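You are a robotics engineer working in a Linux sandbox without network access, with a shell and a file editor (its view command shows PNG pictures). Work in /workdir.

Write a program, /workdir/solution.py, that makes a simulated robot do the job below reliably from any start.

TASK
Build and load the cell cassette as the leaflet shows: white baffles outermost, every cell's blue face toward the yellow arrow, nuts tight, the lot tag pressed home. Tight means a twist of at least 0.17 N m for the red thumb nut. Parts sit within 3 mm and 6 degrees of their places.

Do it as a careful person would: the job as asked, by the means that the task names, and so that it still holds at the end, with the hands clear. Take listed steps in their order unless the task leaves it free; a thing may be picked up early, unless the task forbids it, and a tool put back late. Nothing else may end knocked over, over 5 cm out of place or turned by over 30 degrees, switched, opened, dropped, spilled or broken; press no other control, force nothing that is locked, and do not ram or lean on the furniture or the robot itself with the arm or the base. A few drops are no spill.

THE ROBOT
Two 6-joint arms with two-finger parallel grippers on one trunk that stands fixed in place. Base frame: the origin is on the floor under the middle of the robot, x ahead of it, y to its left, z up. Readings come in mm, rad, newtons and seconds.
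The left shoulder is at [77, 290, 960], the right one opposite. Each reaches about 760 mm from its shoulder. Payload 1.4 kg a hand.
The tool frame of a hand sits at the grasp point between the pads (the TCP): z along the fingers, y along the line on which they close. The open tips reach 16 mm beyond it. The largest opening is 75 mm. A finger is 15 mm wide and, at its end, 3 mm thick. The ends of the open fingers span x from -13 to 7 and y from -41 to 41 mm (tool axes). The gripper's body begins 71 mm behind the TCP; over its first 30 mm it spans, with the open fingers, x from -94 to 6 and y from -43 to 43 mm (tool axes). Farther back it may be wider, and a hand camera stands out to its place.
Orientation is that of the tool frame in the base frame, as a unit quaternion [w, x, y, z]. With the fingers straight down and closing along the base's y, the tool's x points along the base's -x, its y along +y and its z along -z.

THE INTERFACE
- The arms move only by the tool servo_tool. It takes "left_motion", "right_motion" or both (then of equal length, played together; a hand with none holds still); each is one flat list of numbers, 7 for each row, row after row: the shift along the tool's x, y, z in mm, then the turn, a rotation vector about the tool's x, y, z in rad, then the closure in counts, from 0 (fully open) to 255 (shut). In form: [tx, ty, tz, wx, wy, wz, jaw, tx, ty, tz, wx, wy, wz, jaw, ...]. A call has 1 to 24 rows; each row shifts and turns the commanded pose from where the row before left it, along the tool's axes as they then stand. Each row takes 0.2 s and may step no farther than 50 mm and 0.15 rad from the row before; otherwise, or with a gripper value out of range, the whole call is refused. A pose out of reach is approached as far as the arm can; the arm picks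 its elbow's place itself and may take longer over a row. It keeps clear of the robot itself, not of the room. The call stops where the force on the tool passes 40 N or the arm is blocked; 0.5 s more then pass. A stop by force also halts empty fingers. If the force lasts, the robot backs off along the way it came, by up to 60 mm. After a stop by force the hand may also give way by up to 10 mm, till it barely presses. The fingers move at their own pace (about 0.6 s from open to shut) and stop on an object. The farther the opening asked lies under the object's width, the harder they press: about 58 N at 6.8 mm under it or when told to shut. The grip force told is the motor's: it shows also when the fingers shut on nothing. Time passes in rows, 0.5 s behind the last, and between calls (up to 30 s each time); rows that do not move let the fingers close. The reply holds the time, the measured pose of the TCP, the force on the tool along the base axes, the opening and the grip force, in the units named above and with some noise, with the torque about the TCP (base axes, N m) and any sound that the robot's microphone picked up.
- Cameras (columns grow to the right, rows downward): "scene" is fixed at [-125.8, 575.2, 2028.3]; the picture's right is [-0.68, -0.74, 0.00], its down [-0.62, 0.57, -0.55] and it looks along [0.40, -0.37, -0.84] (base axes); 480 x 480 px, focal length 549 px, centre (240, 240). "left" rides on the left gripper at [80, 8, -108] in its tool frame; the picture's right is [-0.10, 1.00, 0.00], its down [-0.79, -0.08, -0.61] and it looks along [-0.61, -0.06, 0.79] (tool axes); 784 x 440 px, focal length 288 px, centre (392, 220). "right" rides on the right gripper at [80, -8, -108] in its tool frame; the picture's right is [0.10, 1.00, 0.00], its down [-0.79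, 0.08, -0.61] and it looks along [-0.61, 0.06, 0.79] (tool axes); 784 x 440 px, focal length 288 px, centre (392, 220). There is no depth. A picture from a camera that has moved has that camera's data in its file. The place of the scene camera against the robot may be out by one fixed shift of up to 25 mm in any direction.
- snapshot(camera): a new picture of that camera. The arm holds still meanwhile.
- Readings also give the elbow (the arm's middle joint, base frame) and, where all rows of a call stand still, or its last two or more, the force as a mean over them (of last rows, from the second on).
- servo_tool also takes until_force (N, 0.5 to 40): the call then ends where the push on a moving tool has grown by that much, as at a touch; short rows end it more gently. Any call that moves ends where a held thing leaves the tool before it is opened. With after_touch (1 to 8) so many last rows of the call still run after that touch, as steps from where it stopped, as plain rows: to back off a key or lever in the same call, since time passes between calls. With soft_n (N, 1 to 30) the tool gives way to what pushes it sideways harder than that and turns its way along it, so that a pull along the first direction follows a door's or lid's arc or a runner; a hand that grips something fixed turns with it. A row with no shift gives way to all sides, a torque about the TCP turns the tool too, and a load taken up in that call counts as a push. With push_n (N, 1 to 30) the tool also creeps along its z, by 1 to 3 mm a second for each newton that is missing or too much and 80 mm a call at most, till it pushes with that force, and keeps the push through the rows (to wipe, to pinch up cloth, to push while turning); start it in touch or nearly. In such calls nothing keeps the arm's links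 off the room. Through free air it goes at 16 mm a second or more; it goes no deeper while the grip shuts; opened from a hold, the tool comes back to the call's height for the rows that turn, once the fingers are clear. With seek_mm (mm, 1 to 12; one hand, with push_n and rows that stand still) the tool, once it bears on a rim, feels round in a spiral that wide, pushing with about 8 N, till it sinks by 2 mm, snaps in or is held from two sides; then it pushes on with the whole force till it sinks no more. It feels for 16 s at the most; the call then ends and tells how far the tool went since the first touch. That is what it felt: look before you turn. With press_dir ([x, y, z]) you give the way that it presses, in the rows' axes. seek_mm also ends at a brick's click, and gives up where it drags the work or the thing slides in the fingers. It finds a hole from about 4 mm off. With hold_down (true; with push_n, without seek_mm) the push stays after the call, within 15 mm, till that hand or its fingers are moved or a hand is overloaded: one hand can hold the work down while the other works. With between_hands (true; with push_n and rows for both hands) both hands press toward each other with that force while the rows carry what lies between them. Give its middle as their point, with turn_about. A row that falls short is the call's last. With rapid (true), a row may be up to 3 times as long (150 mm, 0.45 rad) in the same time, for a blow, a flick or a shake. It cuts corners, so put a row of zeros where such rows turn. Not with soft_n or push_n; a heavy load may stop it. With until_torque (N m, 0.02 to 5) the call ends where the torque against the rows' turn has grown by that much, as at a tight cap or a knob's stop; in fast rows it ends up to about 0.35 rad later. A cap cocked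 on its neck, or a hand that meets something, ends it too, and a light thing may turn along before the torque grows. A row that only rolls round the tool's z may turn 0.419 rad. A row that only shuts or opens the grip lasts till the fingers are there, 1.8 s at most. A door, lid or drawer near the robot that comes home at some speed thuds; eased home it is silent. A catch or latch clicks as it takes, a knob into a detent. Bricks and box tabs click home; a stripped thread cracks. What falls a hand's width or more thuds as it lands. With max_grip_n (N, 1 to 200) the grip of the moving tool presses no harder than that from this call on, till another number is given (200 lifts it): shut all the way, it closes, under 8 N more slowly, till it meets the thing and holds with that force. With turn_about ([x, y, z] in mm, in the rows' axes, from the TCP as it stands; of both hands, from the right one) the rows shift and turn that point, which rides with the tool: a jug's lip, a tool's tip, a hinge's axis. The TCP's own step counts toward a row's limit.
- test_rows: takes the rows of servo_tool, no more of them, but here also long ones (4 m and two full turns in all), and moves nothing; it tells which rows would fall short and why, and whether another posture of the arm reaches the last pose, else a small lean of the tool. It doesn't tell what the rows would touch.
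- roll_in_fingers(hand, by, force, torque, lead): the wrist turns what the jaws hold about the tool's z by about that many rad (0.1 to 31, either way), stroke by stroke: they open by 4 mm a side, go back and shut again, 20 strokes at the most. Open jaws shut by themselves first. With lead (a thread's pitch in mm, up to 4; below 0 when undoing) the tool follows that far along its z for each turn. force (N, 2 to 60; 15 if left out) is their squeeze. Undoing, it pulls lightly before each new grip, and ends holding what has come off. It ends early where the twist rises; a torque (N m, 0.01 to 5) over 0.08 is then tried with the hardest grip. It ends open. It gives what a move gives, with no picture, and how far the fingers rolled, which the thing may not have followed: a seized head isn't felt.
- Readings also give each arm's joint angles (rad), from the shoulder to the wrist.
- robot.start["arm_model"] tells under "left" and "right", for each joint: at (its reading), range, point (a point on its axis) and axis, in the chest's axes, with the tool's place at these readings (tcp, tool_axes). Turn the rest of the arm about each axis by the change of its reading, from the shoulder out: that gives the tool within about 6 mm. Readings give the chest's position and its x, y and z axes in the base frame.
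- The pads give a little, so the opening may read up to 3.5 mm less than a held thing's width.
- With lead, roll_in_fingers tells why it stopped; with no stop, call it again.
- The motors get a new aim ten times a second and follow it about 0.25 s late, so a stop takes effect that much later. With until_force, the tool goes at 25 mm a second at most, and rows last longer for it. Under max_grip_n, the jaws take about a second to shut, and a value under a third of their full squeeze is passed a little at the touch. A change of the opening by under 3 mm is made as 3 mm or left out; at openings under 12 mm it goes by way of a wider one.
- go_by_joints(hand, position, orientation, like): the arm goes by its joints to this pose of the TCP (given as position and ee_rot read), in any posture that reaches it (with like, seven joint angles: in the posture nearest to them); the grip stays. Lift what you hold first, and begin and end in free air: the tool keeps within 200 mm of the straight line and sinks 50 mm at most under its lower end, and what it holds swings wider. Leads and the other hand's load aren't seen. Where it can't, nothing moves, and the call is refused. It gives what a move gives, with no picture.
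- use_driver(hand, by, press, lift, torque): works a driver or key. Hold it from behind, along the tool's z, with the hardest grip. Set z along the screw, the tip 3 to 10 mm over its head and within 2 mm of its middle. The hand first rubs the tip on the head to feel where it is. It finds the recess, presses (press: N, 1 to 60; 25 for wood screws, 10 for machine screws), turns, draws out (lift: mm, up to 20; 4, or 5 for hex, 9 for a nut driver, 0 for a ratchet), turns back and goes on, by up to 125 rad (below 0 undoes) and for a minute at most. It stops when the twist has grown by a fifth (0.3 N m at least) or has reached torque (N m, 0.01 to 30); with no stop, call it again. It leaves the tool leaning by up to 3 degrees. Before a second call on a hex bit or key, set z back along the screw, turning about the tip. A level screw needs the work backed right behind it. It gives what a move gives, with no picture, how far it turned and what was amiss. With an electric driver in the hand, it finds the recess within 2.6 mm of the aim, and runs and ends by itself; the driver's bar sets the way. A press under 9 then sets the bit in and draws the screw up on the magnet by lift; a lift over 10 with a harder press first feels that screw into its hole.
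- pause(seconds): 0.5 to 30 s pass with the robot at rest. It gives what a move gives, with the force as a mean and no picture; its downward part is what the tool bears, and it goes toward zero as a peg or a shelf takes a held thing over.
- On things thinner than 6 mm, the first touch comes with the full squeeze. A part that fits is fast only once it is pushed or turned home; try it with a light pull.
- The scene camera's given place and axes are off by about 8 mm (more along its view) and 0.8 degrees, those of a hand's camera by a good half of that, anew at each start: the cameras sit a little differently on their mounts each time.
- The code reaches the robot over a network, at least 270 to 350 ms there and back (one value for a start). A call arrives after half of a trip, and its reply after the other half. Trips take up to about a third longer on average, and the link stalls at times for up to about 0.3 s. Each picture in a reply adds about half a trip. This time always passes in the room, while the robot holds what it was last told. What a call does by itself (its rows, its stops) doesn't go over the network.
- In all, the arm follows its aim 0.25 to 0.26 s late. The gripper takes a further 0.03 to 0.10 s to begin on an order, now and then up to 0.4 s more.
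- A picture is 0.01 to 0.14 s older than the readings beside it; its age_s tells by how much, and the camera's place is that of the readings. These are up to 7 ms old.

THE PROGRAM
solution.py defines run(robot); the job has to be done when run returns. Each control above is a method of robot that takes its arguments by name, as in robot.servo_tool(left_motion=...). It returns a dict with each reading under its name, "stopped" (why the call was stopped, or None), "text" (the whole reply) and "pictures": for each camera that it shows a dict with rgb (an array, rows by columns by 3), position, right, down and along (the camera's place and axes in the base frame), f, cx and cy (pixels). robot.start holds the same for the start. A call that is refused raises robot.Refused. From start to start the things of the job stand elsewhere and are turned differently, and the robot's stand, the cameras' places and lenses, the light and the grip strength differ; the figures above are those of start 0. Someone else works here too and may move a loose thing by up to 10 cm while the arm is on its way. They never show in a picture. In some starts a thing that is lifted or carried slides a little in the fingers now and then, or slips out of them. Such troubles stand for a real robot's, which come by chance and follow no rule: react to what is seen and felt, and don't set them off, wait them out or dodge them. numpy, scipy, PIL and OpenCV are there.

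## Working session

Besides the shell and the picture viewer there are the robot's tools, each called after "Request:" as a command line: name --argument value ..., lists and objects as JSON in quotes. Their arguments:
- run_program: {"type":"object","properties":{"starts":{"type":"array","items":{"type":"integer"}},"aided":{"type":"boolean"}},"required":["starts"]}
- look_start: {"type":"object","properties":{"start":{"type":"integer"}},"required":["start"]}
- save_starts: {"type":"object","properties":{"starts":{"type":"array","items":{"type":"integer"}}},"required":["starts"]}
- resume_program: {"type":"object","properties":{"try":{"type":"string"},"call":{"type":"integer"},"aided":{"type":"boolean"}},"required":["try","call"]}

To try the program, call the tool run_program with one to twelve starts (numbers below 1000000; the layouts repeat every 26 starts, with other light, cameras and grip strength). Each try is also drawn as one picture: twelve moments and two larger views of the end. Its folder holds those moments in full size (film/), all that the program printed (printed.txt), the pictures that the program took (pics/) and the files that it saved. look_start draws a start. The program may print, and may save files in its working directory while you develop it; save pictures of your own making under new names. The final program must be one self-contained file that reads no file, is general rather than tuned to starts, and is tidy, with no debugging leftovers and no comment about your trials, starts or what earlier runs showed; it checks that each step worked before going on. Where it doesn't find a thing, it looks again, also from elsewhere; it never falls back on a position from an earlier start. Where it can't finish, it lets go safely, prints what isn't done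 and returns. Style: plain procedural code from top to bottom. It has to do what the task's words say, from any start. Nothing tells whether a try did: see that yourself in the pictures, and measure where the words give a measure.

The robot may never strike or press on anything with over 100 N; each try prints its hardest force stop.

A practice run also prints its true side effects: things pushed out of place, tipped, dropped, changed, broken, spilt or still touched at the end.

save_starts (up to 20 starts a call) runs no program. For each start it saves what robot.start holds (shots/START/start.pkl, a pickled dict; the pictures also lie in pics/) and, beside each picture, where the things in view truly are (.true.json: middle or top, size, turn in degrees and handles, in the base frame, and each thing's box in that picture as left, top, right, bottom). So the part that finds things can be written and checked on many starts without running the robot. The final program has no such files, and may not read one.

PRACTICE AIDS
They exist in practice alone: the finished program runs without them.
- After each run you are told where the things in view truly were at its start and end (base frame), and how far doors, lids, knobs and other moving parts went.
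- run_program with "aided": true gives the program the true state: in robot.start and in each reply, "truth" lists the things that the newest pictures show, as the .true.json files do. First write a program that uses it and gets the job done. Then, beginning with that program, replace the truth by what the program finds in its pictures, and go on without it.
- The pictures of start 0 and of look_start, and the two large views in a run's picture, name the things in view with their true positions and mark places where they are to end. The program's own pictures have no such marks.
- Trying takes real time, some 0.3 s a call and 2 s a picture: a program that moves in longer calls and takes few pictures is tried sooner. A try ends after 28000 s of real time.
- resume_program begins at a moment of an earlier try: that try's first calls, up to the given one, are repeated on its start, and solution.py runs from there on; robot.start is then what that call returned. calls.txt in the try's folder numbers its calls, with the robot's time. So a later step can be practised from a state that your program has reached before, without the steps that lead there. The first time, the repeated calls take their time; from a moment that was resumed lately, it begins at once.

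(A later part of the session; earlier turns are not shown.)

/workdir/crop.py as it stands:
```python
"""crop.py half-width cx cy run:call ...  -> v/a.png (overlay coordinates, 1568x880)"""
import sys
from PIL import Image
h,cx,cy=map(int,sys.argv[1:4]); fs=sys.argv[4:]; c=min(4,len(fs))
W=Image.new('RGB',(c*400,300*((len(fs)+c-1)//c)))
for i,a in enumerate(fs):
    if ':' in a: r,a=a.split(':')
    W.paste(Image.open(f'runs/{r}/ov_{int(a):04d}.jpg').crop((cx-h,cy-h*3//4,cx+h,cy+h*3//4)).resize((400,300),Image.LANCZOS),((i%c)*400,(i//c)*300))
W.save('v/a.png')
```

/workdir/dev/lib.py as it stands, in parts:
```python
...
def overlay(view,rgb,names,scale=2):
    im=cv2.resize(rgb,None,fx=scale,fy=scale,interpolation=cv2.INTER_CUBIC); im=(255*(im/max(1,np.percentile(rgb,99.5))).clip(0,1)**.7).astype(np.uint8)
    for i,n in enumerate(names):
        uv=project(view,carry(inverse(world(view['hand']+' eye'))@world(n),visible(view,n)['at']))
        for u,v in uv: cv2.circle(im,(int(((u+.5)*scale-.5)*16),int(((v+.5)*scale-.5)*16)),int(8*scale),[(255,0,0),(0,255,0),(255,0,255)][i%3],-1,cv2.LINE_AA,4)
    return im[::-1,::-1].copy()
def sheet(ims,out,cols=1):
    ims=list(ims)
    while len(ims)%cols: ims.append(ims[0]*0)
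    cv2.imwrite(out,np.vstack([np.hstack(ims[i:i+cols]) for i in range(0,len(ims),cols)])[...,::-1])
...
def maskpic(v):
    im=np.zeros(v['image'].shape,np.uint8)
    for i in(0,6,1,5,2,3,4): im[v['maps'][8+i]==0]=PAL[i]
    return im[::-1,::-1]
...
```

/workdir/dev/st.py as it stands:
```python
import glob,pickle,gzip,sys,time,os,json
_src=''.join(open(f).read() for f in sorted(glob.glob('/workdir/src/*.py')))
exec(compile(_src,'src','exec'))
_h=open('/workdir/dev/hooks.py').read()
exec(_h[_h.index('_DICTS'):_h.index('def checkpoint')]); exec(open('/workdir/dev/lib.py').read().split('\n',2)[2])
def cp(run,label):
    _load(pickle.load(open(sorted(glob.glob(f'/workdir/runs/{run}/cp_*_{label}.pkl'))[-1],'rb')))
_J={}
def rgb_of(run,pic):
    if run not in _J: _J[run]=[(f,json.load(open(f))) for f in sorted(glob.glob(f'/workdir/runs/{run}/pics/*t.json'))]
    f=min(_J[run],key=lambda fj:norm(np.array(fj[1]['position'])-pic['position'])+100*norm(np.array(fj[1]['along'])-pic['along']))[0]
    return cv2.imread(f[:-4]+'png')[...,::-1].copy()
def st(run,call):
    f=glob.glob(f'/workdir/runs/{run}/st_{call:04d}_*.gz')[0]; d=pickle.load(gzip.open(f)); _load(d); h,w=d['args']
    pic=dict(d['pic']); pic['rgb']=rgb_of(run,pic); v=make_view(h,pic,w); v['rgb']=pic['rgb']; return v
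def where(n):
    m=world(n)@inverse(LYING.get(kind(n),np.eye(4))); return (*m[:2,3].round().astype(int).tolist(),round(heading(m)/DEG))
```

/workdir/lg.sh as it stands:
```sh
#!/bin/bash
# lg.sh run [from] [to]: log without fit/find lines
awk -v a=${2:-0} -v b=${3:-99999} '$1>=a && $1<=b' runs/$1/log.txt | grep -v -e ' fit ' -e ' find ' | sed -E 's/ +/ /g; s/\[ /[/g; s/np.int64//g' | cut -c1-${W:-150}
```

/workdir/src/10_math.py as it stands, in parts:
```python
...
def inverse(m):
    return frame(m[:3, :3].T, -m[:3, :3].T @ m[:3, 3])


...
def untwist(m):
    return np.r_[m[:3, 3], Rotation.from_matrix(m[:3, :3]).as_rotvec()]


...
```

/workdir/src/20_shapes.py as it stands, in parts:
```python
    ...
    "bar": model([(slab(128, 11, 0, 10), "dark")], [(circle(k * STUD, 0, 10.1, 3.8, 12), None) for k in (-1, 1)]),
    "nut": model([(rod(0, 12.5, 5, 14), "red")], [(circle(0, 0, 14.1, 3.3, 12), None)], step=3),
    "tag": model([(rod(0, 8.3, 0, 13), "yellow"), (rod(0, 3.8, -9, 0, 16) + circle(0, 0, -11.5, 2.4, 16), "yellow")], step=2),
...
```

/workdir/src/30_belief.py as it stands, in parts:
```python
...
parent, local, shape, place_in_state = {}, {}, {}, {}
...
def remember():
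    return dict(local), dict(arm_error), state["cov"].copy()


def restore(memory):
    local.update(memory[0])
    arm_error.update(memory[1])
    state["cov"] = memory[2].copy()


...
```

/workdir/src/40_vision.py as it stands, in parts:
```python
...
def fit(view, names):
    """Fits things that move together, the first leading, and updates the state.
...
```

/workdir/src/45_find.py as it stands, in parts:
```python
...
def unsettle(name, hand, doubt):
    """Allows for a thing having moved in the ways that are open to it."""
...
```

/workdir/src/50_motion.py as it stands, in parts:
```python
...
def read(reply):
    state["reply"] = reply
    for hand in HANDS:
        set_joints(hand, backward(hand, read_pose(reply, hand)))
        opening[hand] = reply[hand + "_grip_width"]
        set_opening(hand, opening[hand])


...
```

```bash
cd /workdir && W=210 ./lg.sh 023_start0 | sed 's/stops so far: 1//' | grep -v -e 'TEXT [a-z_]* $' -e arrive -e CHECK | head -70
```

```text
228 458.4 down bar [66.09 -169.2 -6.63 64.79 -144.88 -7.42] [0.8, -1.1, 1.0]
228 458.4 LOWER True
231 464.8 SEATED [66.84 -168.51 -7.78 65.52 -144.02 -7.9 ]
231 464.8 PLAN ('right', (204), (36))
241 489.2 at grasp nut 1 [1.13 0.04 -0.06 0.12 0.15 0.06]
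242 490.9 shut 23.6 [1.12 -0.06 -0.06 0.12 0.15 0.06]
244 493.0 in hand [-1.14 -0.04 0.69 0.03 -0.81 0. ]
244 493.0 PICKED True 10.0
250 508.2 hover nut 1 [2.84 1.3 18.66] [0.14 -0.3 -0.05]
254 517.4 hover nut 1 [0.09 -0.14 19.43] [-0.1 -0.12 0.03]
256 522.5 peck nut 1 [0.66 -0.16 15.24] [1.5, 0.2, 6.2]
257 522.5 seen nut 1 [0.83 -0.11 16.16]
262 533.3 hover nut 1 [-0.17 -0.08 17.54] [-0.03 0. 0.23]
264 538.5 peck nut 1 [0.09 -0.36 15.15] [0.1, -0.4, 4.9]
265 538.5 seen nut 1 [0.33 -0.46 16.08]
268 544.2 hover nut 1 [0.08 0.51 18.92] [0.01 0.06 -0.24]
270 549.4 peck nut 1 [0.55 -0.46 15.41] [0.3, -0.5, 5.3]
271 549.4 seen nut 1 [0.95 -0.42 16.05]
276 560.2 hover nut 1 [0.01 0.36 17.6 ] [0.06 0.17 -0.15]
278 565.2 peck nut 1 [-0.73 1.54 6.61] [0.3, -0.9, 1.5]
279 565.2 seen nut 1 [-0.95 1.78 7.1 ]
279 565.2 ENTER True
282 569.9 down nut 1 [-0.72 1.28 6.77] [2.2, -0.2, 1.7]
282 569.9 LOWER True
285 575.2 ON [[-0.03 0.47 5.6 ]]
285 575.2 STROKE right 29 10.0
293 605.2 stroke 0 9 6.6 24.5 z 5.78 [-2.24 0.7 -0.75] [-1.64 0.31 0.71] F [0.5, 0.6, 0.0] M 0.03 j7 4.54
298 621.2 stroke 1 9 5.9 24.5 z 5.78 [2.6 0.14 0.17] [-0.03 -1.12 1.12] F [-2.6, -2.2, -4.5] M 0.05 j7 5.9
303 637.6 stroke 2 9 11.4 23.9 z 5.33 [-0.17 0.39 0.21] [-2.99 -0.6 -0.24] F [0.2, 0.4, -1.4] M 0.01 j7 7.46
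308 653.8 stroke 3 9 8.7 24.4 z 4.95 [0.2 1.37 0.47] [-3.14 -0.51 0.87] F [0.5, 0.3, -0.3] M 0.04 j7 7.4
313 670.2 stroke 4 9 11.9 24.0 z 4.51 [-0.7 0.65 -0.25] [-2.99 -0.39 0.15] F [0.5, -0.4, -1.5] M 0.0 j7 7.31
318 686.0 stroke 5 9 7.3 24.2 z 4.37 [0.18 0.12 1.24] [-2.12 -1.03 1.06] F [-1.1, 0.0, -1.5] M 0.04 j7 10.06
323 701.8 stroke 6 9 7.9 24.5 z 4.07 [-1.47 -2.04 -0.07] [-2.18 -1.24 0.17] F [-2.2, -1.2, -3.2] M 0.09 j7 4.53
328 718.0 stroke 7 9 11.5 24.0 z 3.57 [0.36 1.89 -0.23] [-2.25 -1.08 1.04] F [-0.6, 0.3, -3.0] M 0.01 j7 14.85
333 733.7 stroke 8 9 7.4 24.2 z 3.14 [1.04 1.05 0.06] [-1.74 -0.69 1.13] F [-1.3, 0.1, -2.4] M 0.02 j7 7.18
338 749.7 stroke 9 9 6.7 24.5 z 2.68 [-0.07 -0.27 0.54] [-1.59 -0.78 1.13] F [0.1, 0.4, 0.3] M 0.01 j7 13.61
343 766.4 stroke 10 9 11.8 23.9 z 2.27 [0.48 0.01 -0.62] [-1.57 -0.77 0.27] F [0.5, 0.8, 1.2] M 0.03 j7 13.47
348 782.2 stroke 11 9 8.3 24.4 z 1.86 [0.56 0.93 0.03] [-1.27 -0.5 0.59] F [0.5, 0.8, 0.9] M 0.05 j7 8.23
353 797.9 stroke 12 9 6.1 24.5 z 1.44 [0.07 0.86 -0.53] [-2. -0.43 0.15] F [2.1, 1.6, 1.6] M 0.04 j7 8.2
358 814.2 stroke 13 9 12.0 23.9 z 1.19 [-0.29 -0.23 0.5 ] [-2.09 -0.71 1.58] F [0.5, -0.5, 0.7] M 0.08 j7 2.24
363 830.0 stroke 14 9 8.9 24.4 z 0.82 [-0.14 2.46 0.12] [-1.89 -1.06 0.77] F [-0.8, 0.8, 0.1] M 0.03 j7 7.75
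368 845.7 stroke 15 9 6.2 24.4 z 0.48 [0.31 -0.05 -0.39] [-0.79 -0.61 0.95] F [0.1, -0.3, -0.5] M 0.21 j7 23.82
373 861.3 stroke 16 9 6.9 24.5 z 0.24 [-0.06 0.86 0.97] [-2.54 -0.62 1.85] F [0.5, 0.2, -0.5] M 0.15 j7 21.03
378 876.8 stroke 17 9 7.6 24.5 z 0.13 [-0.38 -0.25 0.06] [-0.93 -0.28 1.52] F [2.4, 2.3, 0.4] M 0.15 j7 13.98
383 892.9 stroke 18 12 14.6 24.2 z 0.21 [0.85 1.29 0.18] [-11.59 0.05 2.78] F [2.0, -0.9, 0.2] M 0.0 j7 2.92
388 908.9 stroke 19 15 13.3 24.2 z 0.19 [-0.52 -0.64 0.67] [-3.17 -0.43 1.51] F [1.1, 0.7, -0.4] M 0.18 j7 29.35
393 924.6 stroke 20 20 16.0 24.1 z 0.15 [-0.32 -0.04 0.18] [-2.22 -0.72 1.07] F [2.6, 0.3, 0.6] M 0.16 j7 23.98
398 934.5 NUT [[-0.49 0.85 0.26]]
398 934.5 PLAN ('right', (27), (8))
407 959.5 at grasp nut 2 [0.19 -2.24 0.54 0.19 -0.29 -0.2 ]
408 961.2 shut 23.9 [0.45 -2.42 0.82 0.24 -0.38 -0.31]
410 963.2 in hand [1.88 -0.11 -0.1 2.26 18.1 -1.58]
410 963.2 PICKED True 38.0
417 983.1 hover nut 2 [0.38 0.99 19.2 ] [-0.23 -0.28 0.28]
421 992.1 hover nut 2 [0.78 0.91 19.28] [0.37 -0.48 -0.03]
424 998.4 hover nut 2 [-0.29 0.33 18.69] [-0.41 0.07 0.02]
426 1003.4 peck nut 2 [1.19 1.55 11.53] [-0.1, -0.8, 1.6]
427 1003.4 seen nut 2 [1.71 1.86 12.52]
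432 1014.0 hover nut 2 [0.23 0.01 18.41] [-0.13 -0.33 -0.16]
434 1018.8 peck nut 2 [0.28 0.49 11.72] [0.2, -1.0, 1.5]
435 1018.8 seen nut 2 [0.58 0.69 12.46]
440 1029.6 hover nut 2 [-0.79 0.29 18.88] [-0.12 -0.17 0.04]
442 1034.5 peck nut 2 [2.44 1.47 11.54] [0.6, 0.2, 1.8]
443 1034.5 seen nut 2 [2.84 2.22 12.41]
448 1045.1 hover nut 2 [0.25 -0.02 18.67] [-0.04 -0.24 0.17]
450 1050.0 peck nut 2 [-0.6 0.19 11.5 ] [-0.2, -1.5, 2.3]
451 1050.0 seen nut 2 [-0.55 0.06 12.41]
456 1060.5 hover nut 2 [0.81 0.27 19.29] [0. -0.22 0.07]
458 1065.3 peck nut 2 [1.72 0.68 11.51] [0.2, -1.7, 1.6]
459 1065.3 seen nut 2 [1.88 1.07 12.54]
```

```bash
cd /workdir && sed -n 222,230p runs/022_start0/calls.txt | tr '\n' ';'; echo; sed -n 108,114p runs/022_start0/calls.txt | tr '\n' ';'; echo; head -3 runs/022_start0/calls.txt; grep -n -v -e servo_tool -e snapshot runs/022_start0/calls.txt; W=200 ./lg.sh 023_start0 460 | sed 's/stops so far: 1//' | grep -v -e 'TEXT [a-z_]* $' -e arrive -e CHECK -e hover -e peck | head -24
```

```text
222 452.9 s snapshot;223 455.9 s servo_tool;224 457.0 s servo_tool;225 457.3 s snapshot;226 460.2 s servo_tool;227 461.3 s servo_tool;228 462.8 s servo_tool;229 465.0 s servo_tool;230 465.4 s snapshot;
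108 217.7 s servo_tool;109 220.5 s servo_tool;110 220.8 s snapshot;111 222.9 s servo_tool;112 223.3 s snapshot;113 225.6 s snapshot;114 229.9 s servo_tool;
1 2.3 s servo_tool
2 4.2 s servo_tool
3 4.6 s snapshot
268:268 581.0 s roll_in_fingers
270:270 661.6 s roll_in_fingers
272:272 729.6 s roll_in_fingers
274:274 813.0 s roll_in_fingers
469 1084.2 seen nut 2 [1.98 1.27 12.48]
477 1099.8 seen nut 2 [2.56 1.28 12.55]
485 1115.3 seen nut 2 [2.67 1.08 12.51]
493 1130.8 seen nut 2 [2.8 1.99 12.47]
494 1133.9 ENTER False
497 1137.0 down nut 2 [4.11 3.12 11.84] [-0.1, -0.6, 1.2]
498 1143.7 jiggled nut 2 [2.08 2.88 12.03] [-0.9, -2.1, -0.2]
501 1146.2 down nut 2 [3.96 3.76 11.23] [-0.1, 0.4, 1.0]
503 1155.1 jiggled nut 2 [-0.09 5.06 11.62] [-1.5, -2.2, -0.6]
506 1157.7 down nut 2 [0.72 6.62 9.9 ] [-1.1, -1.0, 1.8]
508 1167.9 jiggled nut 2 [2.45 3.29 12.44] [-0.3, -1.0, 0.2]
511 1170.5 down nut 2 [4.84 2.7 10.9 ] [1.1, -0.4, 1.3]
513 1181.9 jiggled nut 2 [0.67 -0.36 11.57] [-2.0, -2.1, 0.6]
516 1184.5 down nut 2 [4.53 0.96 12.43] [0.6, -0.2, 1.6]
518 1197.3 jiggled nut 2 [-1.9 5.66 8.92] [-1.5, -1.8, 0.2]
521 1200.0 down nut 2 [-1.43 8.2 9.91] [-0.5, -1.3, 1.9]
524 1215.3 jiggled nut 2 [-2.15 6.53 8.89] [-2.1, -2.6, 0.8]
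524 1215.3 LOWER False
525 1215.3 TEXT servo_tool heard: thud | 
527 1218.9 ON [[-0.82 5.71 8.18]]
527 1218.9 STROKE left 29 0.0
535 1247.6 stroke 0 9 12.8 5.3 z 8.15 [0.98 0.91 0.14] [2.54 -0.05 -0.47] F [1.6, -0.6, 1.1] M 0.03 j7 -12.02
540 1264.5 stroke 1 9 12.8 5.3 z 7.73 [3.39 0.19 0.56] [0.3 -1.24 0.04] F [-0.1, -1.6, 1.8] M 0.04 j7 -11.55
545 1281.4 stroke 2 9 12.5 5.3 z 7.59 [0.61 0.68 -0.23] [0.03 -1.19 -0.07] F [2.0, -2.3, 0.4] M 0.03 j7 -9.21
```

```bash
cd /workdir && grep -e '^410 ' runs/023_start0/log.txt | cut -c1-100 | head -5; ls runs/023_start0 | grep ov_04 | head -4 | tr '\n' ' '; python crop.py 130 784 470 023_start0:405 410 424 427 244 257 279 285
```

```text
410 963.2   fit nut 2 0 0.62 177.3
410 963.2   fit nut 2 1 0.67 178.61
410 963.2   fit nut 2 4 0.76 161.08
410 963.2   fit rack 0 0.84 1128.9
410 963.2   fit rack 1 0.83 1136.58
ov_0401.jpg ov_0405.jpg ov_0410.jpg ov_0413.jpg 
```

View /workdir/v/a.png

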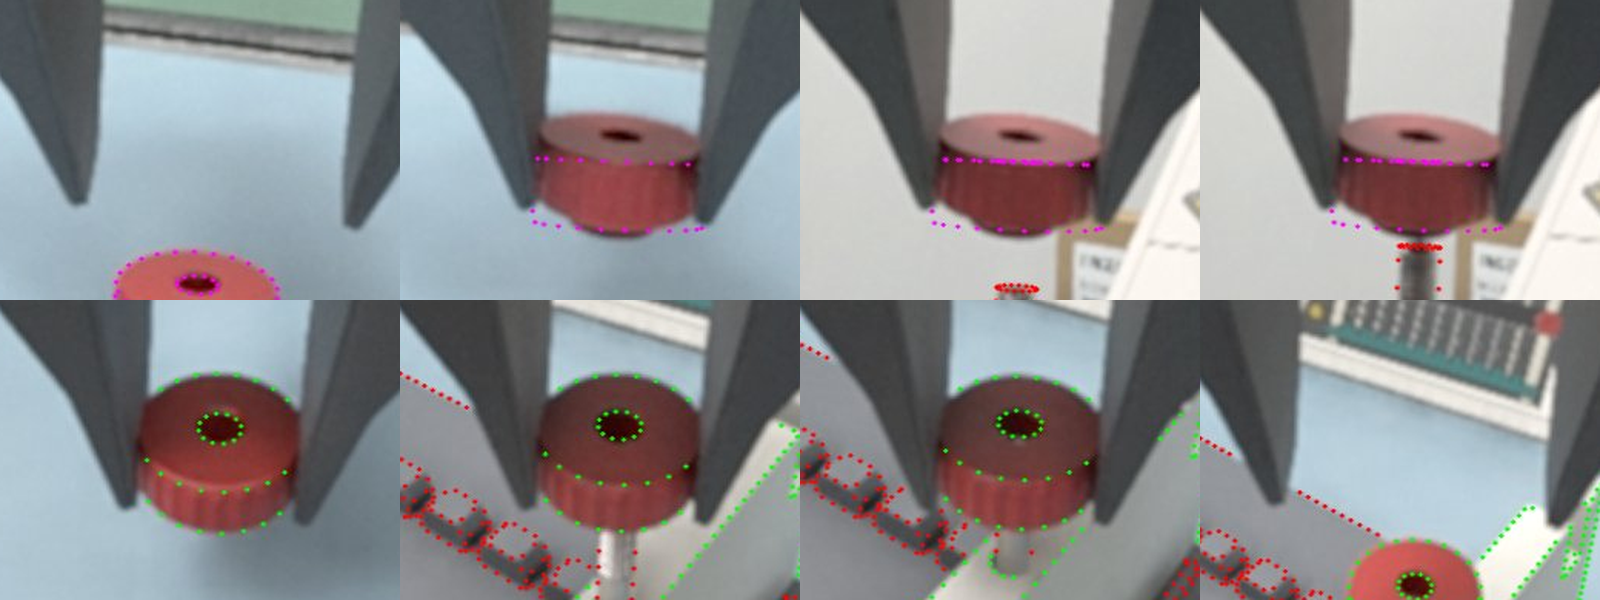

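```bash
cd /workdir && sed -i 's/"nut": model(\[(rod(0, 12.5, 5, 14), "red")\]/"nut": model([(rod(0, 12.5, 5, 14), "red"), (rod(0, 6, 0, 5, 16), None)]/' src/20_shapes.py && cat > /tmp/p.py <<'E'
exec(open('/workdir/dev/st.py').read())
ims=[]
for c,n in ((410,'nut 2'),(244,'nut 1')):
    v=st('023_start0',c); m=remember(); a=local[n]
    print(untwist(local['right'])*(1,1,1,57,57,57),local[n][:3,3],opening)
    for d in (0,1,4):
        restore(m); unsettle(n,'right',d); r=fit(v,[n]); print(d,np.array(r[n]),untwist(local[n]@inverse(a))*(1,1,1,57,57,57))
        if d<4: ims.append(overlay(v,v['rgb'],[n,'right finger a','right finger b'],6)[1320-230:1320+230,2352-230:2352+230])
    ims.append(cv2.resize(maskpic(v)[220-38:220+38,392-38:392+38],(460,460),interpolation=0))
sheet(ims,'v/a.png',3)
E
python /tmp/p.py
```

```text
[-0.14 -0.3   0.51 -0.11  0.18  0.15] [ 6.89  0.   16.39] {'left': 36.0, 'right': 23.8}
0 [  0.76   0.56 204.52] [ 0.34 -0.03  0.04 -0.08 -0.36  0.08]
1 [  0.83   0.59 205.25] [ 0.55 -0.12 -0.29 -0.41 -0.42  0.41]
4 [  0.49   0.85 230.16] [-1.71 -0.1   6.86  2.02 17.52 -1.26]
[-0.08  0.31  0.62 -0.04 -0.01  0.07] [ 0.45 -0.   17.2 ] {'left': 36.0, 'right': 23.6}
0 [  0.97   1.   197.73] [ 0.03 -0.03  0.56  0.03 -0.56  0.01]
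1 [  0.97   1.   197.02] [-0.35 -0.06  1.23  0.08 -1.22 -0.01]
4 [  0.97   1.   196.54] [-0.62 -0.01  1.73  0.31 -1.75 -0.06]
```

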